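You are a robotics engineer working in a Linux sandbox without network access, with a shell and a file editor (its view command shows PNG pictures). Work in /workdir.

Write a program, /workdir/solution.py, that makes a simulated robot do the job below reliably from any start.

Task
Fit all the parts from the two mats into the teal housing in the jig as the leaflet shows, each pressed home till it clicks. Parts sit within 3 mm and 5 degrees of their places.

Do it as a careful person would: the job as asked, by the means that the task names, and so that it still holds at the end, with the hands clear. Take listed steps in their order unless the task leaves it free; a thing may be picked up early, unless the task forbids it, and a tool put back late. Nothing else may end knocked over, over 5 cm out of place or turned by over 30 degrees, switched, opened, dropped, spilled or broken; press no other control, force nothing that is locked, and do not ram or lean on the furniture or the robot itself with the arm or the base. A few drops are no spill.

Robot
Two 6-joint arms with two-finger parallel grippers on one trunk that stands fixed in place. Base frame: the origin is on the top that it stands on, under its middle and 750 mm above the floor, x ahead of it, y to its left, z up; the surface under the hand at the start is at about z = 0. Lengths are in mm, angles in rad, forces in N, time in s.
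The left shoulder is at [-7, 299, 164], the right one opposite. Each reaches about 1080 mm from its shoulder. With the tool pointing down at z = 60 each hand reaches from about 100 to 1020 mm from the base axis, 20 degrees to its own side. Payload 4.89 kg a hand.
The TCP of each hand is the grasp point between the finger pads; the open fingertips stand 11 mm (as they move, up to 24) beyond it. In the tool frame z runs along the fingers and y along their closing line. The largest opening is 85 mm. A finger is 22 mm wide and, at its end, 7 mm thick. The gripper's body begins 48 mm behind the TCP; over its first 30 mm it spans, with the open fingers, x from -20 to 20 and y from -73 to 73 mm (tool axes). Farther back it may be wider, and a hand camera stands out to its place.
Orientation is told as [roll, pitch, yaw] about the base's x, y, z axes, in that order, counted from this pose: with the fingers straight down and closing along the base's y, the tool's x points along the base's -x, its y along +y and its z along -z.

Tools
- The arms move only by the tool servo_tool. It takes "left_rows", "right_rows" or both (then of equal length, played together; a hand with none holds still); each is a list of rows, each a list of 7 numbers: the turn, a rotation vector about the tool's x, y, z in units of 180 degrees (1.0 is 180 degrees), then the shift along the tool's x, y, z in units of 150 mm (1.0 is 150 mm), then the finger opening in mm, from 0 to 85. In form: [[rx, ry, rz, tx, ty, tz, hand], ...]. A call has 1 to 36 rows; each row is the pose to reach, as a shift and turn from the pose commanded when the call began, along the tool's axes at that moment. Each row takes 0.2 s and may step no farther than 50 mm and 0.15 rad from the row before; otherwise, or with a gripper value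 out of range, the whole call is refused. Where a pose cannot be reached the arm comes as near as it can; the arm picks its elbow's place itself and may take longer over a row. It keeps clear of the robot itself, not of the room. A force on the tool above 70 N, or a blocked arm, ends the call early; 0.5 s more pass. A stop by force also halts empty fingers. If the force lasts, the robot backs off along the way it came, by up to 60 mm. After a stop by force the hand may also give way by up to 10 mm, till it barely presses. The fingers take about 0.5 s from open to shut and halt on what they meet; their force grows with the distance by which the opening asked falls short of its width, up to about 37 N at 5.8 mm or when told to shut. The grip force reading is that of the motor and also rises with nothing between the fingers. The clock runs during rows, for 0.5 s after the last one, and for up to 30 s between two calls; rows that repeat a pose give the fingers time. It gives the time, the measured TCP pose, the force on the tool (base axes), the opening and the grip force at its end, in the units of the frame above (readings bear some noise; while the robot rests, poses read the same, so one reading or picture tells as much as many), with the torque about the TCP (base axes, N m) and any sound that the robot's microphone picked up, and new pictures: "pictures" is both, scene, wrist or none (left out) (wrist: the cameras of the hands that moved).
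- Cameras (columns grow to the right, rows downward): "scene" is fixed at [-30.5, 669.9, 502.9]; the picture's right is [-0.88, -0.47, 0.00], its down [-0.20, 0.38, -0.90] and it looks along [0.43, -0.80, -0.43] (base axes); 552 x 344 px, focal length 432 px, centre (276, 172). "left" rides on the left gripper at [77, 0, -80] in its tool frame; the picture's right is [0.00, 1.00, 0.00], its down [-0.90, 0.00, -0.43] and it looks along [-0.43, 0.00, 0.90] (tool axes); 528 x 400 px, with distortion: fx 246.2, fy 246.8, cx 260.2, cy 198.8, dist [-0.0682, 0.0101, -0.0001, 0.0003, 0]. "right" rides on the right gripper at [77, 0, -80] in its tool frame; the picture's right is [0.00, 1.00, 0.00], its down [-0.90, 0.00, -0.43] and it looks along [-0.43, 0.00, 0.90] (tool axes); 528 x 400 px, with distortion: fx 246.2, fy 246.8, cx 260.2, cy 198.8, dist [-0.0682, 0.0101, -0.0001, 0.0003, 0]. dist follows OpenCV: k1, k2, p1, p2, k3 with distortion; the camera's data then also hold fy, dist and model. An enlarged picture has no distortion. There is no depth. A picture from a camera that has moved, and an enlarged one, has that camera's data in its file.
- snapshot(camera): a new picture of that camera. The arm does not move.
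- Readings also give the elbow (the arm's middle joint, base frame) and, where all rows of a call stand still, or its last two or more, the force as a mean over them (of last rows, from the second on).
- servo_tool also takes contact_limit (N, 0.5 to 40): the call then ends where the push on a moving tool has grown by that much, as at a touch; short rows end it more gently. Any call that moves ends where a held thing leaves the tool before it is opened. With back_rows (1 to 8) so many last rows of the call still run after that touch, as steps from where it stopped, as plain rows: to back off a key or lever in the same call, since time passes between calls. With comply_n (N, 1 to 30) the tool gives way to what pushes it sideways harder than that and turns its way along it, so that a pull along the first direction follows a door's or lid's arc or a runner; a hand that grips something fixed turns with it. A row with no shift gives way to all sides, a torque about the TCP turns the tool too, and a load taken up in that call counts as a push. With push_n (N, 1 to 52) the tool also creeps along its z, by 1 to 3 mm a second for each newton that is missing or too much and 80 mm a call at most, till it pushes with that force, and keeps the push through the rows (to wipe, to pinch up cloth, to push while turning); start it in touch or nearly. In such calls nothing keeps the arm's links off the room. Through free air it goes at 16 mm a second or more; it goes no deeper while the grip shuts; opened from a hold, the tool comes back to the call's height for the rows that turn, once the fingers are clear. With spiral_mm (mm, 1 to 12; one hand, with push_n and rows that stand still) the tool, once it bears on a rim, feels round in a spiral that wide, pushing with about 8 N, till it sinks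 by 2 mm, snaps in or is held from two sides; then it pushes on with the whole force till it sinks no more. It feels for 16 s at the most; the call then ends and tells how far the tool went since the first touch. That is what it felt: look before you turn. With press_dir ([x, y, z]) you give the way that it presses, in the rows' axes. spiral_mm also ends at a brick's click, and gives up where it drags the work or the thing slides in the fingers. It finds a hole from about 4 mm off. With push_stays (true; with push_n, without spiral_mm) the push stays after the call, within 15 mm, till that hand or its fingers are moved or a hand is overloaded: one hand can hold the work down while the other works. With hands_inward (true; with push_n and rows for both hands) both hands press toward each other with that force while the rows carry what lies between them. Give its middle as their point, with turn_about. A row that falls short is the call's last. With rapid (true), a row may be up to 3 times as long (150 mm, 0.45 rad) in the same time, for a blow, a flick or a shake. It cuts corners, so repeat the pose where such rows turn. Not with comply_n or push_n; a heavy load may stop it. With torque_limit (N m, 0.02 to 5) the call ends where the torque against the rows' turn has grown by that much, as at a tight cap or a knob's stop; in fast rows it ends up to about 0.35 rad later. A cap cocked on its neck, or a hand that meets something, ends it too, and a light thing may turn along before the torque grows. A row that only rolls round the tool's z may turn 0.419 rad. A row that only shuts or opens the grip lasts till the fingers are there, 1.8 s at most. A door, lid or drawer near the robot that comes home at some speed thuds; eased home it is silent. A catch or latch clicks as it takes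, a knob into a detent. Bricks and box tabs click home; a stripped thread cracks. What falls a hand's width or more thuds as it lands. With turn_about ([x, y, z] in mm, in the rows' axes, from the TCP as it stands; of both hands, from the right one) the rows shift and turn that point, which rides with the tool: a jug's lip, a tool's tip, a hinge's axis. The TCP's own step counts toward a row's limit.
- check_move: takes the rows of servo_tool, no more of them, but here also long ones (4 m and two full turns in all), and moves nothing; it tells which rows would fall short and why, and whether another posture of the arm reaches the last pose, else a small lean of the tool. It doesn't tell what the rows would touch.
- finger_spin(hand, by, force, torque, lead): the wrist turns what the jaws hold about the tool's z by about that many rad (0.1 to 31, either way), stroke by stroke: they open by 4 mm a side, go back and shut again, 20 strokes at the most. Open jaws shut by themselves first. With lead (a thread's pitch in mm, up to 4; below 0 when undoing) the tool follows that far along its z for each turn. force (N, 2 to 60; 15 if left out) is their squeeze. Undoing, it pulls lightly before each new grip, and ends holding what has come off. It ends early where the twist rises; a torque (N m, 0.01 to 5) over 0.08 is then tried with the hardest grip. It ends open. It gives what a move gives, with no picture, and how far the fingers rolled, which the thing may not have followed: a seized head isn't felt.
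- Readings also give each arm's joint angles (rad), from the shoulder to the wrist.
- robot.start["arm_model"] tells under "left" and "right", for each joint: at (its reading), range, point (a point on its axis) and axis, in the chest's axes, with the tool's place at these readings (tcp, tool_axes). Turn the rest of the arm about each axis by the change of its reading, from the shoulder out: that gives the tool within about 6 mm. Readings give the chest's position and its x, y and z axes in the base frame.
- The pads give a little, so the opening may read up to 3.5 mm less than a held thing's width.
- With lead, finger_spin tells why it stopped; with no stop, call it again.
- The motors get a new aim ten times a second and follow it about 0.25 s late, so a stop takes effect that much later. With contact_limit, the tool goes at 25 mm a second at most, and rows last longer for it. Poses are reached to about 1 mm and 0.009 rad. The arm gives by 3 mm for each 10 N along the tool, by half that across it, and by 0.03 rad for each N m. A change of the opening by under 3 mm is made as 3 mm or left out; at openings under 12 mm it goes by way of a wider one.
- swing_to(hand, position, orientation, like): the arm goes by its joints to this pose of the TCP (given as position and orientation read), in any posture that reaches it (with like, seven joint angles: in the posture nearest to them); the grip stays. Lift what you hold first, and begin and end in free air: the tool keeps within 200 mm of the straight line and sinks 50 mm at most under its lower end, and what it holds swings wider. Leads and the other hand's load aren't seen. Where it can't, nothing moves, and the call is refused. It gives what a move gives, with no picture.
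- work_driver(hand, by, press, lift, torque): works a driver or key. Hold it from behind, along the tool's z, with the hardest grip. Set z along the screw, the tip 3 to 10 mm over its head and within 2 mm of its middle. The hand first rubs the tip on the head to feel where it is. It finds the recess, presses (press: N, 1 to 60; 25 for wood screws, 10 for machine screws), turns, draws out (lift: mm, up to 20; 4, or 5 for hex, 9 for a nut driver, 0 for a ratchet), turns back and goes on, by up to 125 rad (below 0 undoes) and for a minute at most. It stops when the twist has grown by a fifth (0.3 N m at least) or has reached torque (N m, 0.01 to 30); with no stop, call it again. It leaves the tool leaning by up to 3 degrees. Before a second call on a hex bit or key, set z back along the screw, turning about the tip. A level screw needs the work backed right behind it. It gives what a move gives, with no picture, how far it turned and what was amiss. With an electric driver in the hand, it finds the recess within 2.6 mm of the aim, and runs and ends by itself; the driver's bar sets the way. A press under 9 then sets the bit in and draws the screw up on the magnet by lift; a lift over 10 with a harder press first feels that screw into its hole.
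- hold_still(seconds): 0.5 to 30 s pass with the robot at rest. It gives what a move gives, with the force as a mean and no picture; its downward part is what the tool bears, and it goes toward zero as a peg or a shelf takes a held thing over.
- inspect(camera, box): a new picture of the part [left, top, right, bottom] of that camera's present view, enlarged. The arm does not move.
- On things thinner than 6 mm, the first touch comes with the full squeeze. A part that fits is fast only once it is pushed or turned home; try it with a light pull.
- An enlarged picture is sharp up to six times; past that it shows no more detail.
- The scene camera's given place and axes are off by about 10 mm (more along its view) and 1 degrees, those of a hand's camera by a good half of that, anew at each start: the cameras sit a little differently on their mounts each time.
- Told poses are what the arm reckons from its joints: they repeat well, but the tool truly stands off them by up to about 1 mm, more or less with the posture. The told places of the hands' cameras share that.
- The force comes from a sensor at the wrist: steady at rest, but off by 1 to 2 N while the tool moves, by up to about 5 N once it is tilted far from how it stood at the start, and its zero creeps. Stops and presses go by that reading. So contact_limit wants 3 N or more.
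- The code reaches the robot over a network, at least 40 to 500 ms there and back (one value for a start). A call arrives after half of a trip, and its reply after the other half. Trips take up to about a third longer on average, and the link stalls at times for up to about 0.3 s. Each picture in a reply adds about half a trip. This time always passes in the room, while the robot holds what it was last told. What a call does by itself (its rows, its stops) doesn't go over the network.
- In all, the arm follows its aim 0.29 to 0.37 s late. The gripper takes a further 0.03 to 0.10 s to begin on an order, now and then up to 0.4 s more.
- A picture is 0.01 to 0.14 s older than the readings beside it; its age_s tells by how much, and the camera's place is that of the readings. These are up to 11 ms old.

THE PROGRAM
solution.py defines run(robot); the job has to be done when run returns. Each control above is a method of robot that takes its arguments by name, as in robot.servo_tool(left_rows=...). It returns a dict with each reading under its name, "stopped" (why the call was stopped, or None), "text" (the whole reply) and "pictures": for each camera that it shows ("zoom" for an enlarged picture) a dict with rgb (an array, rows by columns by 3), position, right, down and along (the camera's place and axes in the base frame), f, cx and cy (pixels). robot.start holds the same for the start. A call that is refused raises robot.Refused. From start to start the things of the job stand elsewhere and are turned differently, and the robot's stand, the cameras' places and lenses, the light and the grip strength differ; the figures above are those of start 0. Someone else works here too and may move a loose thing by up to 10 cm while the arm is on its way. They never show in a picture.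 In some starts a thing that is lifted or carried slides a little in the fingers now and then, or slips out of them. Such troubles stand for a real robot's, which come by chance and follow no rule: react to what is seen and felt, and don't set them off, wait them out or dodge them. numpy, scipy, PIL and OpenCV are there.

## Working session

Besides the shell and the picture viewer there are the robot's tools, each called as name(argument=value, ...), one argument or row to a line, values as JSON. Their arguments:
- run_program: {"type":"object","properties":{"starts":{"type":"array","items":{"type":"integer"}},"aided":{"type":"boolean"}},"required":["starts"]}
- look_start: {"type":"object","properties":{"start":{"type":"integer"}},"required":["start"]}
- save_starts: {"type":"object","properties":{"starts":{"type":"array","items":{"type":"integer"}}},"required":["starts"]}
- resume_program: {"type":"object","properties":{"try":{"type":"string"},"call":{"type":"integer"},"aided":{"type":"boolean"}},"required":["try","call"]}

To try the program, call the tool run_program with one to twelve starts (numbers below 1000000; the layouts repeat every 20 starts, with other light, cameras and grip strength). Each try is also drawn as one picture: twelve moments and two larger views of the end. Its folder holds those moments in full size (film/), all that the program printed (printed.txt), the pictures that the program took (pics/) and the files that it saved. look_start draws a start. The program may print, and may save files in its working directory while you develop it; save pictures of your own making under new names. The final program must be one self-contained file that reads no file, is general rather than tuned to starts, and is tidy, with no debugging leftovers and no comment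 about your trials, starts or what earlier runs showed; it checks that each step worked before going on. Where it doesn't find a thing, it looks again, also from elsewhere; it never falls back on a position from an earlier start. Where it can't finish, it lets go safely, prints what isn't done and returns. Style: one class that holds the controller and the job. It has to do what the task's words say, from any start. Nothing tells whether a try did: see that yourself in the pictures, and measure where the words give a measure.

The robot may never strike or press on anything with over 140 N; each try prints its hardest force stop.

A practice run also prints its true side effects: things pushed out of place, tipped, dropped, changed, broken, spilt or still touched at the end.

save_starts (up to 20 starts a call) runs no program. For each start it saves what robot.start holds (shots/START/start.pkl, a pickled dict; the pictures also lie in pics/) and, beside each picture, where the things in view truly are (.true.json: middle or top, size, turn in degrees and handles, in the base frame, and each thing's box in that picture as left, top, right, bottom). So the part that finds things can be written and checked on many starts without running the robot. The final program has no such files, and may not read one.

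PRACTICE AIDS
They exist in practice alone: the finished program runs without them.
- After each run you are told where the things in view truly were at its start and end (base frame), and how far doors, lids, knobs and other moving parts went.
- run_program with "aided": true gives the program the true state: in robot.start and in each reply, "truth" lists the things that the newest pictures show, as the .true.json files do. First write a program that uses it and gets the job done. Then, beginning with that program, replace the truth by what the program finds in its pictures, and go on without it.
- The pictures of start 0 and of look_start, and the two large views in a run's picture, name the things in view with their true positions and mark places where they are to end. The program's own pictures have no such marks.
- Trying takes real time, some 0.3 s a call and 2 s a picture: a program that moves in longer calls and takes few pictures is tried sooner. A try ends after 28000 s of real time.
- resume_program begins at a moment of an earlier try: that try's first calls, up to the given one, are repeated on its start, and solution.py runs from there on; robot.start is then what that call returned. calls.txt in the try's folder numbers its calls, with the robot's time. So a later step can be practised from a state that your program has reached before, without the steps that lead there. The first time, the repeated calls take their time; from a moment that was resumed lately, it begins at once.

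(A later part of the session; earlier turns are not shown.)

```bash
cd /workdir && ls && wc -l src/*.py && cat src/00_head.py
```

```text
__pycache__
dev
pics
runs
shots
solution.py
src
start0
  157 src/00_head.py
  285 src/20_vision.py
  294 src/30_motion.py
  471 src/40_job.py
   67 src/80_debug.py
    5 src/90_tail.py
 1279 total
"""Fits the phone parts from the two mats into the housing in the jig, in the leaflet's order.

Lengths are in mm. Every thing has its own frame: the housing's lies in the middle of its floor
with x toward the camera end, a part's in the middle of its top face with the axes it has when
fitted. Things are located by fitting their drawn edges to enlarged hand-camera pictures.
"""
from contextlib import suppress
from functools import cache
from itertools import product
from types import SimpleNamespace as Record

import cv2
import numpy as np
from scipy.spatial.transform import Rotation

COLOURS = {
    'silver': (200, 200, 195), 'black': (40, 40, 40), 'grey': (140, 140, 142),
    'slate': (100, 102, 104), 'white': (235, 235, 225), 'gold': (225, 180, 80),
    'brass': (170, 135, 55), 'copper': (190, 110, 55), 'red': (175, 45, 40),
    'blue': (55, 85, 155), 'green': (50, 135, 80), 'cream': (190, 185, 140),
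    'teal': (60, 160, 150),
}

# name, size, corner radius, colour, place of its underside in the housing, marks on its top.
# A mark is x, y, length, width, corner radius, colour (None: any) and height; a disc has a
# corner radius of half its length.
PARTS = [
    ('charging board', (28, 39, 3.4), 1.2, 'blue', (-63, -14.5, 0), [
        (5.5, 11.5, 7, 7, 0, 'black', 0.15), (9.5, -13, 5, 9, 0, 'black', 0.1),
        (-8, -12, 3.95, 3.95, 2, 'gold', 0.1), (-10, 4.3, 8, 8.8, 1.2, 'silver', 1.8)]),
    ('mainboard', (26, 46, 3.5), 1.2, 'green', (46, -11, 0), [
        (0, 12, 16.7, 17.7, 0, 'white', 0.1), (0, 12, 15.5, 16.5, 0, 'green', 0),
        (0, -4.5, 20.6, 12.6, 0, 'gold', 0.1), (0, -4.5, 19.4, 11.4, 0, 'green', 0),
        (0, -4.5, 8, 8, 0, 'black', 0.15), (0, 12, 4, 12, 0, 'black', 0.1),
        (-8, -16.5, 5, 9, 0, 'black', 0.1)]),
    ('wide-angle camera', (14, 14, 6.3), 1.2, 'gold', (46, 24, 0), [
        (1.3, 0, 9.55, 9.55, 4.8, 'black', 0.1), (1.3, 0, 5.92, 5.92, 3, None, 0.15),
        (-5.5, 0, 2.2, 10, 0, 'black', 0.1)]),
    ('main camera', (18, 18, 7.2), 1.2, 'silver', (67, 24, 0), [
        (1.3, 0, 13.54, 13.54, 6.8, 'black', 0.1), (1.3, 0, 8.36, 8.36, 4.2, None, 0.15),
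        (-7.5, 0, 2.2, 14, 0, 'black', 0.1)]),
    ('earpiece', (10, 18, 5), 1.2, 'black', (72, 1, 0), [
        (1.4, 0, 4.8, 14, 1.6, 'grey', 0.1), (-3.2, 3, 2.4, 3.2, 0.4, 'gold', 0.1),
        (-3.2, -3, 2.4, 3.2, 0.4, 'gold', 0.1)]),
    ('selfie camera', (11, 11, 5), 1.2, 'grey', (71.5, -16.5, 0), [
        (1.3, 0, 6.57, 6.57, 3.3, 'black', 0.1), (1.3, 0, 4.06, 4.06, 2.1, None, 0.15),
        (-4, 0, 2.2, 7, 0, 'black', 0.1)]),
    ('headphone socket', (15, 8, 5), 1.2, 'silver', (69.5, -29, 0), [
        (4.1, 0, 6, 5.2, 0.7, 'black', 0.1), (-5.4, 0, 2.6, 6.4, 0, 'black', 0.1)]),
    ('buzzer', (10, 16, 4.6), 1.2, 'silver', (-53, 25, 0), [
        (0, 2.25, 7.2, 8.5, 0.8, 'grey', 0.1), (0, -5.25, 7.2, 3.5, 0.6, 'red', 0.1)]),
    ('loudspeaker', (16, 21, 5), 1.2, 'black', (-69, 22.5, 0), [
        (2.6, 0, 8.4, 17, 1.8, 'grey', 0.1), (-6.2, 3, 2.4, 3.2, 0.4, 'gold', 0.1),
        (-6.2, -3, 2.4, 3.2, 0.4, 'gold', 0.1)]),
    ('aerial', (33, 12.5, 3), 1.2, 'cream', (-27.5, -27.75, 0), [
        (12, 0, 4.75, 4.75, 2.4, 'brass', 0.1),
        *((x, 0, 1.4, 9, 0, 'copper', 0.1) for x in (5.7, -0.3, -6.3, -12.3)),
        *((x, 1.5, 1.4, 6, 0, 'copper', 0.1) for x in (2.7, -3.3, -9.3))]),
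    ('side key', (34, 12.5, 3), 1.2, 'copper', (11, -27.75, 0), [
        (0, 4.2, 30, 2.4, 0, 'black', 0.1),
        *((x, -1.5, 5.9, 5.9, 3, 'silver', 0.2) for x in (11, 2, -11))]),
    ('shield can', (20, 12, 2.8), 1.2, 'copper', (46, -15.5, 3.5), [
        (6.25, 0, 4.5, 9, 0.5, 'black', 0.1)]),
    ('card reader', (16, 17, 3), 1.2, 'silver', (46, 1, 3.5), [
        (0, 0, 10, 12, 0, 'grey', 0.05), (0, 2.5, 5, 4, 0.6, 'gold', 0.1)]),
    ('battery', (73, 52, 5.6), 1.2, 'slate', (-7.5, 8, 0), [
        (31.5, 0, 8, 50, 0.5, 'gold', 0.1), (2, 0, 45, 41, 5, 'white', 0.1),
        (2, 0, 43.7, 39.7, 5, 'slate', 0)]),
    ('charging coil', (44, 40, 1.5), 4.5, 'black', (-5.5, 8, 5.6), [
        (-3, 0, 34.7, 34.7, 17.4, 'copper', 0.1), (-3, 0, 16, 16, 8, 'black', 0),
        (19, -0.1, 3.5, 11.3, 0, 'gold', 0.1)]),
    ('link board', (98.6, 9, 1.2), 1, 'copper', (-7.75, -27.5, 3.5), [
        (45.5, 0, 7.6, 9, 0.8, 'silver', 1.5), (-45.5, 0, 7.6, 9, 0.8, 'blue', 1.5)]),
    ('short cover', (19.3, 42, 1.2), 2, 'silver', (69.7, -10, 5.5), [
        (-6.7, 15, 2.45, 2.45, 1.25, None, 0), (-7.1, -6, 2.45, 2.45, 1.25, None, 0),
        (1, -9.4, 6.7, 14.7, 1.5, 'black', 0.3)]),
    ('long cover', (20.7, 62, 1.2), 2, 'silver', (-69.2, 0, 5.5), [
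        (6.2, 8.55, 2.45, 2.45, 1.25, None, 0), (-4.8, 8.55, 2.45, 2.45, 1.25, None, 0),
        (1, -13.9, 7.2, 21.8, 2, 'grey', 0.3)]),
]

HOUSING = (164, 78, 8)
HOUSING_FLOOR = 11.5
POCKET_PLAY = 0.6
RIB_TOP = 1.4
JIG_PLATE = (0, 0, 192, 114, 4)
HOUSING_INSIDE = (0, 0, 160.8, 74.8, 8)
# What stands in the empty housing and around it, as x, y, length, width, corner radius and top,
# each drawn over the ones before it.
RELIEF = [
    (*JIG_PLATE, -1.3), (0, 0, 182, 92, 0, 3.2), (0, 0, 164, 78, 9.5, 8), (*HOUSING_INSIDE, 0),
    (79.4, -10, 2, 42, 0, 5.5), (-79.4, 0, 2, 62, 0, 5.5),
    *((x, y, 3.2, 3.2, 1.6, 7.6) for x, y in ((63, 5), (62.6, -16), (-63, 8.6), (-74, 8.6))),
]
RELIEF_SCALE, RELIEF_SPAN = 4, 130
JIG_MARKS = [(86, 0, 8.5, 92, 0, 'red', 0), (-86, 0, 8.5, 92, 0, 'red', 0),
             (0, 0, 157, 70, 6, 'silver', 0)]
# The heights on which a loose part can lie: its stand, the mat, the table.
SUPPORTS = (11, 3, 0)
# How a part that has fallen may lean, as turns about its own axes.
LEANS = [angle * axis for angle in (0.45, -0.45, 0.9, -0.9) for axis in np.eye(3)[:2]]

HANDS = ('left', 'right')
DOWN = np.diag([-1.0, 1.0, -1.0, 1.0])
TIP_REACH = ((0, 12, 20, 30, 40, 55, 70, 85), (23.6, 24.1, 23.9, 23.4, 22.3, 19.7, 16.0, 10.6))
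WRIST_OFFSET = 135
REACH = (260, 880)
HAND_OUTLINE = [(x, side * y, z) for side in (1, -1) for x, y, z in (
    (20, 73, -48), (-20, 73, -48), (100, 25, -70), (50, 50, -240), (-50, 50, -240))]
# The leaflet leans back from a line at least this far behind the housing's middle.
LEAFLET_GAP = 200
TRAVEL = 56
GRIP_DEPTH = 3.8
PITCHES = (0, 0.15, -0.15, 0.3, -0.3, 0.45, -0.45, 0.6, -0.6)
REST_HEIGHT = 1.2
PIXEL_NOISE = 0.3


class Assembler:
    """Controls both arms and carries out the leaflet's steps."""

    def __init__(self, robot):
        self.robot = robot
        self.reading = robot.start
        self.aims = {hand: self.tool(hand) for hand in HANDS}
        self.openings = {hand: min(85.0, self.reading[hand + '_opening']) for hand in HANDS}
        self.lenses = {hand: robot.start['pictures'][hand] for hand in HANDS}
        self.mounts = {hand: np.linalg.inv(self.tool(hand)) @ self.camera_pose(self.lenses[hand])
                       for hand in HANDS}
        self.offsets = {hand: np.zeros(7) for hand in HANDS}
        self.jig = None
        self.housings = {}
        self.fitted = []
        self.parked = set()
        self.mats = []
        self.held = None
        self.clicked = False
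        self.parts = [self.describe(*entry) for entry in PARTS]
        self.relief = np.full((2 * RELIEF_SCALE * RELIEF_SPAN,) * 2, -HOUSING_FLOOR, np.float32)
        for *shape, top in RELIEF:
            self.stamp(self.relief, shape, top)

    def describe(self, name, size, corner, colour, place, marks):
        part = Record(name=name, size=np.array(size, float), corner=corner, place=place,
                      marks=marks, home=self.pose((*place[:2], place[2] + size[2])),
                      stand=None, leads=[], last_seen=None, handled=False, failures=[])
        bevel = 0.25 * (size[2] > 2)
        sides = self.rim((0, 0, *size[:2], corner), (0, 0, 0), (-bevel, bevel - size[2]),
                         0.5 if bevel else 1.0)
        for x, y, length, width, _, _, height in marks:
            under = np.all(2 * np.abs(sides[:, :2] - (x, y)) < (length + 0.1, width + 0.1), axis=1)
            sides[under, 2] += height
        inner = self.mark_edges(colour, marks)
        inner = inner[np.all(2 * np.abs(inner[:, :2]) < part.size[:2] - 0.1, axis=1)]
        part.edges = np.vstack([sides, inner])
        return part
```

```bash
cd /workdir && cat src/20_vision.py
```

```text
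    # ---------------------------------------------------------------- geometry

    @staticmethod
    def pose(position=(0, 0, 0), turn=(0, 0, 0)):
        """A 4 x 4 pose from a position and a rotation vector."""
        pose = np.eye(4)
        pose[:3, :3] = cv2.Rodrigues(np.array(turn, float))[0]
        pose[:3, 3] = position
        return pose

    @staticmethod
    def carry(pose, points):
        return np.asarray(points, float) @ pose[:3, :3].T + pose[:3, 3]

    @staticmethod
    def turn_of(pose):
        return Rotation.from_matrix(pose[:3, :3]).as_rotvec()

    @staticmethod
    def heading(pose):
        return np.arctan2(pose[1, 0], pose[0, 0])

    @staticmethod
    def lean(pose):
        return np.arccos(min(1.0, abs(pose[2, 2])))

    def raised(self, pose, height):
        return self.pose((0, 0, height)) @ pose

    def level(self, pose):
        return self.pose(pose[:3, 3], (0, 0, self.heading(pose)))

    @staticmethod
    def corners(size, margin=0.0):
        return np.array([[a * (size[0] / 2 + margin), b * (size[1] / 2 + margin), 0]
                         for a in (-1, 1) for b in (-1, 1)])

    # ------------------------------------------------------------- edge models

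    @staticmethod
    def rim(shape, step, levels=(0, 0), weight=1.0):
        """Edge samples of a rounded rectangle (x, y, length, width, corner radius).

        A row holds x, y, the edge's height when its side is hidden and when it faces the
        camera, the outward normal, the colour step going outward (zero: any) and a weight.
        """
        centre, size, corner = np.array(shape[:2]), np.array(shape[2:4]), shape[4]
        if 2 * corner >= size.max():
            angles = np.linspace(0, 2 * np.pi, int(np.clip(6 * corner, 9, 29)), endpoint=False)
            normals = np.c_[np.cos(angles), np.sin(angles)]
            points = size[0] / 2 * normals
        else:
            points, normals = [], []
            for normal in np.array([[1, 0], [0, 1], [-1, 0], [0, -1]]):
                along = np.abs(normal[::-1])
                span = size @ along / 2 - corner - 0.35
                for place in np.linspace(-span, span, int(np.clip(3 * span ** 0.5, 1, 12))):
                    points.append(normal * size / 2 + along * place * (span > 0.5))
                    normals.append(normal)
        step = np.array(step, float) / max(np.linalg.norm(step), 1)
        return np.array([[*(centre + point), *levels, *normal, *step, weight]
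                         for point, normal in zip(points, normals)])

    def mark_edges(self, colour, marks):
        """Edge samples of flat marks, each drawn over the ones before it."""
        edges = []
        for index, (*shape, name, height) in enumerate(marks):
            below = colour
            for x, y, length, width, _, other, _ in marks[:index]:
                if (2 * abs(shape[0] - x) + shape[2] < length + 0.1
                        and 2 * abs(shape[1] - y) + shape[3] < width + 0.1):
                    below = other
            step = np.subtract(COLOURS[below], COLOURS[name]) if name else (0, 0, 0)
            edges.append(self.rim(shape, step, (height, height if sum(step) < 0 else 0)))
        return np.vstack(edges)

    def housing_edges(self):
        """The rims of the wall and of the pockets that are still empty."""
        top = (HOUSING[2] - 0.1,) * 2
        edges = [self.rim(HOUSING_INSIDE, COLOURS['teal'], top)]
        for part in self.parts:
            if part.place[2] == 0 and part.name not in self.fitted:
                pocket = self.rim((*part.place[:2], *(part.size[:2] + POCKET_PLAY), 1.2),
                                  COLOURS['white'], (RIB_TOP, 0))
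                pocket[:, 4:6] *= -1
                edges.append(pocket)
        return np.vstack(edges)

    # ------------------------------------------------------------------ vision

    def eye(self, view, offset=None):
        """The true camera pose and focal length of a view."""
        offset = self.offsets[view.hand] if offset is None else offset
        return view.camera @ self.pose(offset[:3], offset[3:6]), view.focal * (1 + offset[6])

    def project(self, view, points, offset=None):
        camera, focal = self.eye(view, offset)
        seen = (points - camera[:3, 3]) @ camera[:3, :3]
        return seen[..., :2] / np.maximum(seen[..., 2:], 1) * focal + view.centre

    def visible_rim(self, edges, view, pose):
        """The model points that form the edges in this view, and the camera in the model."""
        camera = self.carry(np.linalg.inv(pose), self.eye(view)[0][:3, 3])
        facing = ((camera[:2] - edges[:, :2]) * edges[:, 4:6]).sum(1) > 0
        return np.c_[edges[:, :2], np.where(facing, edges[:, 3], edges[:, 2])], camera

    def flatten(self, view, plane, half, scale):
        """The view redrawn on a plane, rows along its y, with the mask of what it covers."""
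        ticks = np.arange(-half, half + 1) / scale
        x, y = np.meshgrid(ticks, ticks)
        spots = self.project(view, self.carry(plane, np.dstack([x, y, 0 * x]))).astype(np.float32)
        shrink = view.focal / np.linalg.norm(view.camera[:3, 3] - plane[:3, 3]) / scale
        image = cv2.GaussianBlur(view.image, (0, 0), max(0.3, 0.45 * shrink))
        covered = np.all((spots > 0) & (spots < np.array(image.shape[1::-1]) - 1), axis=2)
        return cv2.remap(image, spots, None, cv2.INTER_LINEAR, None, cv2.BORDER_REPLICATE), covered

    def search(self, edges, view, start, extent, sweep, count=1, finest=4.0):
        """The best (score, pose) pairs for a model shifted level and turned about the vertical."""
        plane = self.level(start)
        radius = np.linalg.norm(edges[:, :2], axis=1).max()
        scale = min(max(45 / radius, 1.0), finest)
        reach, border = int(extent * scale), int(1.15 * radius * scale) + 8
        image, covered = self.flatten(view, plane, reach + border, scale)
        gx, gy = (cv2.Sobel(image, -1, *axis, scale=0.125) for axis in ((1, 0), (0, 1)))
        gain = covered / (np.sqrt((gx ** 2 + gy ** 2).sum(2)) + 4)
        gx, gy = (g * gain[..., None].astype(np.float32) for g in (gx, gy))

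        @cache
        def response(sector, *step):
            slope = gx * np.float32(np.cos(sector * np.pi / 8)) \
                + gy * np.float32(np.sin(sector * np.pi / 8))
            fit = slope @ np.float32(step) if any(step) else np.sqrt((slope ** 2).sum(2))
            fit = cv2.blur(cv2.dilate(fit * np.abs(fit), np.ones((3, 3))), (3, 3))
            return (100 * fit).astype(np.int16)

        edges = edges[::1 + len(edges) // 140]
        side, found = 2 * reach + 1, []
        steps = int(np.ceil(sweep * radius * scale / 2.5))
        for turn in np.linspace(-sweep, sweep, 2 * steps + 1):
            spin = self.pose(turn=(0, 0, turn)) @ np.linalg.inv(plane) @ start
            points, camera = (self.carry(spin, spots)
                              for spots in self.visible_rim(edges, view, plane @ spin))
            points += (points - camera) * points[:, 2:] / (camera[2] - points[:, 2:])
            cells = np.rint(points[:, :2] * scale).astype(int) + border
            normals = edges[:, 4:6] @ np.linalg.inv(spin[:2, :2])
            sectors = np.rint(np.arctan2(normals[:, 1], normals[:, 0]) * 8 / np.pi) % 16
            score = np.zeros((side, side), np.int16)
            for (u, v), sector, edge in zip(cells.clip(0, 2 * border), sectors, edges):
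                score += response(sector, *edge[6:9].round(1))[v:v + side, u:u + side]
            for _ in range(count):
                _, best, _, cell = cv2.minMaxLoc(score)
                shift = self.pose((*((np.array(cell) - reach) / scale), 0))
                found.append((best / 100 / len(edges), plane @ shift @ spin))
                cv2.circle(score, cell, int(6 * scale), -1e3, -1)
        return self.distinct(found, count)

    @staticmethod
    def distinct(found, count):
        """The best of some (score, pose) pairs, one for each place."""
        peaks = []
        for score, pose in sorted(found, key=lambda item: -item[0]):
            if len(peaks) < count and all(np.linalg.norm(pose[:2, 3] - other[:2, 3]) > 5
                                          for _, other in peaks):
                peaks.append((score, pose))
        return peaks

    def match(self, edges, view, pose, reach):
        """Find each edge sample in the picture, within reach pixels of where the pose puts it."""
        points, _ = self.visible_rim(edges, view, pose)
        normals = np.c_[edges[:, 4:6], 0 * edges[:, 0]]
        spots, outside, beside = (self.project(view, self.carry(pose, points + 0.1 * step))
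                                  for step in (0, normals, np.cross(normals, (0, 0, 1))))
        along = (beside - spots) / np.linalg.norm(beside - spots, axis=1, keepdims=True)
        across = along[:, ::-1] * (1, -1)
        across *= np.sign(((outside - spots) * across).sum(1, keepdims=True))
        ticks = np.arange(-2 * reach - 2, 2 * reach + 3) / 2
        line = spots[:, None] + ticks[:, None] * across[:, None]
        profile = sum(cv2.remap(view.image, (line + k * along[:, None]).astype(np.float32), None,
                                cv2.INTER_CUBIC) for k in (-1.5, 0, 1.5)) / 3
        slope = profile[:, 2:] - profile[:, :-2]
        strength = np.where(edges[:, 6:9].any(1)[:, None], (slope * edges[:, None, 6:9]).sum(2),
                            np.linalg.norm(slope, axis=2))
        before, here, after = strength[:, :-2], strength[:, 1:-1], strength[:, 2:]
        merit = here * (here >= before) * (here > after) / (1 + (ticks[2:-2] / reach) ** 2 * 3)
        pick = np.arange(len(edges)), merit.argmax(1)
        bend = np.minimum(before[pick] - 2 * here[pick] + after[pick], -1e-6)
        shift = ticks[2:-2][pick[1]] + 0.25 * (before[pick] - after[pick]) / bend
        shown = np.all((spots > 4) & (spots < np.array(view.image.shape[1::-1]) - 5), axis=1)
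        good = shown & (merit[pick] > 0) & (here[pick] > 4)
        close = np.abs(shift) < 0.8 + 0.6 * np.linalg.norm(outside - spots, axis=1)
        return Record(view=view, points=points[good], across=across[good],
                      spots=(spots + shift[:, None] * across)[good],
                      share=(good & close).sum() / max(shown.sum(), 0.6 * len(edges)),
                      good=good, close=close,  #DBG
                      weights=(edges[:, 9] * np.minimum(1, here[pick] / 20))[good] / PIXEL_NOISE)

    def misfit(self, match, pose, offset=None, size=1.0):
        spots = self.project(match.view, self.carry(pose, match.points * size), offset)
        return ((spots - match.spots) * match.across).sum(1) * match.weights

    @staticmethod
    def solve(residuals, state, tolerances=(10, 3, 1)):
        """Robust Gauss-Newton steps on residuals given in standard deviations."""
        for tolerance in tolerances:
            base = residuals(state)
            slopes = np.array([residuals(state + step) - base
                               for step in 1e-4 * np.eye(len(state))]).T / 1e-4
            change = np.zeros(len(state))
            for _ in range(5):
                trust = (1 + ((base + slopes @ change) / tolerance) ** 2) ** -0.5
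                change = np.linalg.lstsq(slopes * trust[:, None], -base * trust, rcond=None)[0]
            state = state + change
        return state

    def refine(self, edges, view, pose, spread, expected=None):
        """Fit a pose to the edges in a view; gives it and the share of edges that agree.

        The spread tells how far, in the model's own axes, it may differ from the expected pose.
        """
        expected = pose if expected is None else expected
        radius = np.linalg.norm(edges[:, :2], axis=1).mean()
        spread = np.r_[spread, 0.0005 + 0.015 / radius]
        change = np.linalg.inv(expected) @ pose
        state = np.r_[change[:3, 3], self.turn_of(change), 0] / spread

        def unpack(state):
            change = state * spread
            return expected @ self.pose(change[:3], change[3:6]), None, 1 + change[6]

        for reach in (5, 3, 2):
            match = self.match(edges, view, pose, reach)
            state = self.solve(lambda trial: np.r_[self.misfit(match, *unpack(trial)), trial], state)
            pose = unpack(state)[0]
        return pose, self.match(edges, view, pose, 2).share

    def locate(self, edges, view, starts, extent, sweep, spread, tries=1):
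        """Search a view from several starts and refine the best finds; gives a pose and share."""
        peaks = sorted((self.search(edges, view, start, extent, sweep)[0] for start in starts),
                       key=lambda peak: -peak[0])
        fits = [self.refine(edges, view, self.refine(edges, view, pose, spread)[0], spread)
                for _, pose in peaks[:tries]]
        return max(fits, key=lambda fit: fit[1])

    @staticmethod
    def camera_pose(picture):
        pose = np.eye(4)
        axes = np.array([picture['right'], picture['down'], picture['along']]).T
        pose[:3, :3] = Rotation.from_matrix(axes).as_matrix()
        pose[:3, 3] = picture['position']
        return pose

    def photo(self, hand, points):
        """An enlarged picture that takes in these points as far as the camera sees them."""
        lens = self.lenses[hand]
        planned = Record(hand=hand, camera=self.tool(hand) @ self.mounts[hand], focal=1, centre=0)
        rays = self.project(planned, points).clip(-1.2, 1.2)
        rays *= 1 + lens['dist'][0] * (rays ** 2).sum(1, keepdims=True)
        size = np.array(lens['rgb'].shape[1::-1])
        spots = (rays * lens['f'] + (lens['cx'], lens['cy'])).clip(0, size)
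        half = size * max(1 / 12, (np.ptp(spots, axis=0) / size).max() / 2)
        middle = ((spots.min(0) + spots.max(0)) / 2).clip(half, size - half)
        box = [int(round(value)) for value in (*(middle - half), *(middle + half))]
        picture = self.robot.inspect(camera=hand, box=box)['pictures']['zoom']
        camera = self.camera_pose(picture)
        self.dbg_pictures += 1  #DBG
        return Record(hand=hand, camera=camera, tool=camera @ np.linalg.inv(self.mounts[hand]),
                      rgb=picture['rgb'], number=self.dbg_pictures,  #DBG
                      focal=picture['f'], centre=np.array([picture['cx'], picture['cy']]) - 0.5,
                      image=cv2.GaussianBlur(picture['rgb'].astype(np.float32), (0, 0), 0.7))

    @staticmethod
    def stitch(views):
        """One view from several enlarged ones that were taken from the same place."""
        focal = views[0].focal
        rays = np.array([(corner - view.centre) / view.focal for view in views
                         for corner in (0, np.array(view.image.shape[1::-1]))])
        centre, size = -rays.min(0) * focal, (np.ptp(rays, axis=0) * focal).astype(int)
        image = np.full((*size[::-1], 3), 128, np.float32)
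        for view in views:
            zoom = focal / view.focal
            cv2.warpAffine(view.image, np.c_[zoom * np.eye(2), centre - zoom * view.centre],
                           size, image, borderMode=cv2.BORDER_TRANSPARENT)
        return Record(hand=views[0].hand, camera=views[0].camera, focal=focal, centre=centre,
                      image=image)
```

```bash
cd /workdir && cat src/30_motion.py
```

```text
    # ------------------------------------------------------------------ motion

    def tool(self, hand):
        turn = Rotation.from_euler('xyz', self.reading[hand + '_orientation']).as_rotvec()
        return self.pose(self.reading[hand + '_position'], turn) @ DOWN

    def upright(self, position, yaw, pitch=0.0):
        return self.pose(position, (0, 0, yaw)) @ self.pose(turn=(0, pitch, 0)) @ DOWN

    def at_height(self, pose, height):
        return self.raised(pose, height - pose[2, 3])

    def base(self, hand):
        return np.array(self.robot.start['arm_model'][hand]['point'][0][:2])

    def wrist(self, hand, pose):
        """The bearing of the arm for a tool pose, and the hand's twist against that bearing."""
        x, y = pose[:2, 3] - self.base(hand)
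        offset = np.arcsin(min(1.0, WRIST_OFFSET / np.hypot(x, y)))
        bearing = np.arctan2(y, x) + (offset if hand == 'left' else -offset)
        return bearing, (self.heading(pose @ DOWN) - bearing + np.pi) % (2 * np.pi) - np.pi

    def path(self, hand, goals, stride, swing):
        """Poses through the goals, arcing round the arm's base and turning as the wrist can."""
        poses, base = [self.aims[hand]], complex(*self.base(hand))
        for goal in goals:
            start = poses[-1]
            yaw = sum(self.wrist(hand, goal)) - sum(self.wrist(hand, start))
            tilt = self.turn_of(goal @ np.linalg.inv(start @ self.pose(turn=(0, 0, -yaw))))
            first, last = (complex(*pose[:2, 3]) - base for pose in (start, goal))
            arc, rise = np.log(last) - np.log(first), goal[2, 3] - start[2, 3]
            length = np.hypot(abs(arc) * max(abs(first), abs(last)), rise)
            count = int(np.ceil(max(length / stride, (abs(yaw) + np.linalg.norm(tilt)) / swing, 1)))
            for share in np.arange(1, count + 1) / count:
                pose = self.pose(turn=tilt * share) @ start @ self.pose(turn=(0, 0, -yaw * share))
                spot = base + first * np.exp(arc * share)
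                pose[:3, 3] = spot.real, spot.imag, start[2, 3] + rise * share
                poses.append(pose)
        return poses[1:]

    def rows(self, hand, poses, opening):
        steps = [np.linalg.inv(self.aims[hand]) @ pose for pose in poses]
        return {hand + '_rows': [[*(self.turn_of(step) / np.pi).tolist(),
                                  *(step[:3, 3] / 150).tolist(), float(opening)] for step in steps]}

    def hard_way(self, hand, pose):
        """The level direction in which the arm soon runs out of reach; zero in mid-reach."""
        outward = np.append(pose[:2, 3] - self.base(hand), 0)
        radius = np.linalg.norm(outward)
        return outward / radius * np.sign(radius - np.clip(radius, REACH[0] + 80, REACH[1] - 80))

    def move(self, hand, *goals, opening=None, stride=45, swing=0.14, pause=0, **limits):
        """Servo through the goals; tells whether the hand got there without being stopped."""
        if opening is not None:
            self.openings[hand] = float(np.clip(opening, 0, 85))
        poses = self.path(hand, goals or [self.aims[hand]], stride, swing)
        poses += poses[-1:] * pause
        for first in range(0, len(poses), 36):
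            piece = poses[first:first + 36]
            self.reading = self.robot.servo_tool(**self.rows(hand, piece, self.openings[hand]),
                                                 **limits)
            self.dbg_move(hand, piece)  #DBG
            self.clicked |= 'snap' in self.reading.get('heard', '')
            miss = np.linalg.inv(piece[-1]) @ self.tool(hand)
            shift, turn = miss[:3, 3], self.turn_of(miss)
            off = max(np.linalg.norm(shift) / 1.3, np.linalg.norm(turn) / 0.012)
            share = 1 if off > 1 or self.reading['stopped'] else 0.2
            self.aims[hand] = piece[-1] @ self.pose(share * shift, share * turn)
            off > 4 and not self.reading['stopped'] and self.dbg('    ! off c%d' % self.robot.calls, miss, self.tool(hand)[:3, 3], self.reading['text'][:200])  #DBG
            if self.reading['stopped'] or off > 4:
                return False
        return True

    def lift(self, hand, height, **options):
        return self.move(hand, self.raised(self.aims[hand], height), **options)

    def route(self, hand, goals, detour):
        """Waypoints that lead through the goals at travelling height, swerving off the bases."""
        waypoints = []
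        for leg in zip([self.aims[hand], *goals], goals):
            start, end = (self.at_height(pose, max(TRAVEL, pose[2, 3])) for pose in leg)
            swerve = [self.pose((detour, 0, detour / 2)) @ pose for pose in (start, end) if detour]
            waypoints += [pose for pose in (start, *swerve, end)
                          if all(np.abs(pose - other).max() > 2 for other in leg)] + [leg[1]]
        return waypoints

    def plan(self, hand, *goals):
        """A route that the arm can follow with room to spare and clear of the leaflet, or None."""
        harder = [self.pose(10 * self.hard_way(hand, goal) - (0, 0, 12)) @ goal for goal in goals]
        for detour in (0, 120):
            route = self.route(hand, goals, detour)
            outline = np.vstack([self.carry(pose, [*HAND_OUTLINE, (0, 50, 20), (0, -50, 20)])
                                 for pose in route])
            if self.jig is not None and max(outline @ (1, 0, -0.4)) > self.jig[0, 3] + LEAFLET_GAP:
                continue
            poses = self.path(hand, self.route(hand, harder, detour), 400, 1.2)
            with suppress(self.robot.Refused):
                reply = self.robot.check_move(**self.rows(hand, poses, self.openings[hand]))
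                if 'fall short' not in reply['text']:
                    return route
        return None

    def travel(self, hand, goals, **options):
        """Go to the first of these goals that can be reached; tells whether the hand got there."""
        for route in filter(None, (self.plan(hand, goal) for goal in goals)):
            if self.move(hand, *route, pause=1, **options):
                return True
            if self.reading['stopped']:
                break
        return False

    def approach(self, hand, goal, pivot, **options):
        """Travel to a goal, leaning the tool about a pivot if the arm can't get there otherwise."""
        axis = np.cross(self.hard_way(hand, goal), (0, 0, 1))
        goals = [self.pose(pivot + (0, 0, 70 * lean), lean * axis) @ self.pose(-pivot) @ goal
                 for lean in (0, 0.15, 0.3, 0.45)]
        return self.travel(hand, goals, **options)

    def tucked(self, hand, swing):
        """A high pose close to the arm's own axis, swung outward from straight ahead."""
        side = 1 if hand == 'left' else -1
        turn = self.pose((*self.base(hand), 0), (0, 0, side * swing))
        return turn @ self.upright((140, -side * WRIST_OFFSET, 680), 0)

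    def park(self, hand):
        """Swing an arm round to the back, which also takes its shoulder out of the way."""
        if hand not in self.parked:
            self.lift(hand, max(0, 180 - self.aims[hand][2, 3]))
            self.move(hand, self.tucked(hand, 0), self.tucked(hand, 2.85), swing=0.135)
            self.parked.add(hand)

    def use(self, hand):
        """Make this the working hand and put the other one out of its way."""
        self.park(HANDS[hand == 'left'])
        if hand in self.parked:
            self.move(hand, self.tucked(hand, 0), swing=0.135)
            self.parked.remove(hand)

    def settle(self, hand, goal, tolerance):
        """Come down on a goal again and again until the fingertips stand right on it.

        The joints stop anywhere within their resolution, so each new approach is a new chance.
        """
        tips = (0, 0, self.tip(self.openings[hand]))
        x, y = goal[:2, 3] - self.base(hand)
        across = np.array([-y, x, 0]) / np.hypot(x, y)
        for attempt in range(16):
            error = self.carry(self.tool(hand), tips) - self.carry(goal, tips)
            slack = 1 + attempt / 12
            if np.linalg.norm(error[:2]) < tolerance * slack and abs(error[2]) < 0.35 * slack:
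                break
            aim = self.pose(-0.3 * error) @ self.aims[hand]
            hops = [self.raised(aim, 3 + attempt % 3)]
            if abs(error @ across) > 0.7 * tolerance:
                above = self.raised(aim, 9)
                hops = [above, self.pose((2 + attempt % 3) * across) @ above, above, above]
            if not self.move(hand, *hops, aim, stride=5):
                return False
        self.dbg('   settle', attempt, error)  #DBG
        return True

    def force(self, hand):
        return self.reading[hand + '_contact_force'][2]

    def viewpoint(self, hand, point, height, pitch=0.0, slant=0.08, yaw=None, **options):
        """Move the camera to about straight above a point; tells whether that could be done."""
        first, goals = self.heading(self.aims[hand] @ DOWN) if yaw is None else yaw, []
        for yaw in first + np.pi / 4 * np.array([0, 1, -1, 2, -2, 3, -3, 4]):
            camera = self.upright((0, 0, 0), yaw, pitch) @ self.mounts[hand]
            sight = height * np.array([slant * np.cos(yaw), slant * np.sin(yaw), -1])
            goals.append(self.upright(point - sight - camera[:3, 3], yaw, pitch))
        return self.travel(hand, goals, **options)

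    # --------------------------------------------------------------- clearance

    @staticmethod
    def tip(opening):
        return float(np.interp(opening, *TIP_REACH))

    def finger_points(self, *openings):
        """Points on the lower end of both fingers, in the tool's frame."""
        pad = [(x, y, 0) for x in np.linspace(-11, 11, 15) for y in np.linspace(0, 7, 6)]
        flanks = [(x, y, -z) for x in (-11, 11) for y in (0, 3.5, 7) for z in (2, 4, 7, 10)]
        back = [(x, y, -6.5) for x in np.linspace(-8, 8, 9) for y in (9, 11, 13)]
        return np.vstack([(np.array(pad + flanks + back) + (0, opening / 2, self.tip(opening)))
                          * (1, side, 1) for opening in openings for side in (1, -1)])

    @staticmethod
    def stamp(relief, shape, top):
        x, y, length, width, corner = shape
        ticks = np.arange(len(relief)) / RELIEF_SCALE - RELIEF_SPAN
        dx = np.maximum(np.abs(ticks - x) - length / 2 + corner, 0)
        dy = np.maximum(np.abs(ticks - y) - width / 2 + corner, 0)
        relief[np.hypot(dx[:, None], dy) <= corner] = top

    def stamp_part(self, relief, part):
        x, y, top = part.home[:3, 3]
        self.stamp(relief, (x, y, *part.size[:2], 0), top)
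        for dx, dy, length, width, _, _, height in part.marks:
            if height > 1:
                self.stamp(relief, (x + dx, y + dy, length, width, 0), top + height)

    @staticmethod
    def padded(relief, margin):
        cells = 2 * int(margin * RELIEF_SCALE) + 1
        return cv2.dilate(relief, cv2.getStructuringElement(cv2.MORPH_ELLIPSE, (cells, cells)))

    @staticmethod
    def clearance(relief, points):
        """How far the lowest of these points, in the housing's frame, is above the relief."""
        cells = np.rint((points[:, :2] + RELIEF_SPAN) * RELIEF_SCALE).astype(int)
        return (points[:, 2] - relief[tuple(cells.clip(0, len(relief) - 1).T)]).min()

    def drop_height(self, part, grasp, width, relief):
        """How far above its home a held part must stay for the fingers to open freely."""
        fingers = self.finger_points(width - 1, width + 6)
        free = self.clearance(relief, self.carry(part.home @ grasp, fingers))
        return max(0.7 - free, REST_HEIGHT + 0.7)

    def headroom(self, part, points):
        """How far the lowest of these points is above the stands and the other parts on them."""
        gaps = [np.inf]
        for other in self.parts:
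            if other.stand is not None:
                bare = other is part or other.name in self.fitted
                size = np.maximum(0.7 * other.size, other.size - 15) if bare else other.size
                local = self.carry(np.linalg.inv(other.stand), points)
                over = np.all(2 * np.abs(local[:, :2]) < size[:2] + 2, axis=1)
                gaps.append(local[over, 2].min(initial=np.inf) + bare * other.size[2])
        return min(gaps)

    def bite(self, part, grasp, width):
        """How far down the part's sides the pads reach."""
        edge = self.carry(grasp, [(x, 0, self.tip(width)) for x in range(-11, 12)])
        beside = np.all(2 * np.abs(edge[:, :2]) < part.size[:2] - 2, axis=1)
        return -edge[beside, 2].min() if beside.sum() > 4 else -5

    def grips(self, part, hand, pose):
        """Ways to hold a part that lies thus, and to let it go at home.

        Each is a cost, the tool's pose in the part's frame and the grip's width.
        """
        relief, options = self.padded(self.relief, 1.0), []
        astray = not self.on_stand(part, pose)
        floor = min(SUPPORTS[1], self.carry(pose, self.corners(part.size) - (0, 0, part.size[2]))[:, 2].min())
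        for quarter, offset, pitch in product(range(4), range(-10, 11, 2), PITCHES):
            width, length = part.size[1 - quarter % 2], part.size[quarter % 2]
            if width > 78 or not astray and (pitch and offset or abs(offset) > 6):
                continue
            grasp = (self.upright((0, 0, -GRIP_DEPTH), quarter * np.pi / 2, pitch)
                     @ self.pose((6 * np.sign(pitch) - offset, 0, -self.tip(width))))
            cost = (self.drop_height(part, grasp, width, relief) + 0.15 * abs(offset)
                    + 0.02 * width + 0.03 * max(0, length - 22) + 20 * abs(pitch))
            if astray:
                tool = pose @ grasp
                if self.lean(tool) > 0.9 or self.carry(tool, HAND_OUTLINE)[:, 2].min() < 22:
                    continue
                fingers = self.carry(tool, self.finger_points(width + 1, width + 8))
                free = min(0, fingers[:, 2].min() - floor, self.headroom(part, fingers),
                           self.clearance(relief, self.carry(np.linalg.inv(self.housings[hand]),
                                                             fingers)))
                bite = self.bite(part, grasp, width) + free / pose[2, 2]
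                needed = min(2.5, 0.8 * part.size[2]) if pitch else 3.3
                cost += 20 * max(0, needed - bite) + 4 * self.lean(tool) + 0.3 * abs(offset)
            options.append((cost, grasp, width))
        return options

    def pokes(self, part, lying, openings=(0,), ahead=0):
        """Ways to put the fingertips on a part and on nothing else, where it lies and at home.

        Each is a cost, the tool's pose in the part's frame and the opening.
        """
        others, own = self.padded(self.relief, 1.0) + 0.4, np.zeros_like(self.relief)
        self.stamp_part(own, part)
        others[own > 0] = 0
        own = self.padded(own, 1.0)
        shifts = sorted((shift for shift in product(range(-4, 5), repeat=2)
                         if ahead or np.all(np.abs(shift) <= part.size[:2] / 5)),
                        key=np.linalg.norm)
        options = []
        for opening, quarter, pitch in product(openings, range(4), PITCHES):
            if opening and (pitch or opening > part.size[1 - quarter % 2] - 10):
                continue
            fingers = self.finger_points(opening)
            turned = self.upright((ahead, 0, 0), quarter * np.pi / 2, pitch)
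            turned = turned @ self.pose((11 * np.sign(pitch), 0, -self.tip(opening)))
            for shift in shifts:
                poke = self.pose((*shift, 0)) @ turned
                if all(self.clearance(relief, self.carry(pose @ poke, fingers)) > -0.05 for
                       relief, pose in ((others, part.home), (own, part.home), (others, lying))):
                    cost = 10 * abs(pitch) + 0.6 * np.linalg.norm(shift) - 0.1 * opening
                    options.append((cost, poke, opening))
                    break
        return options
```

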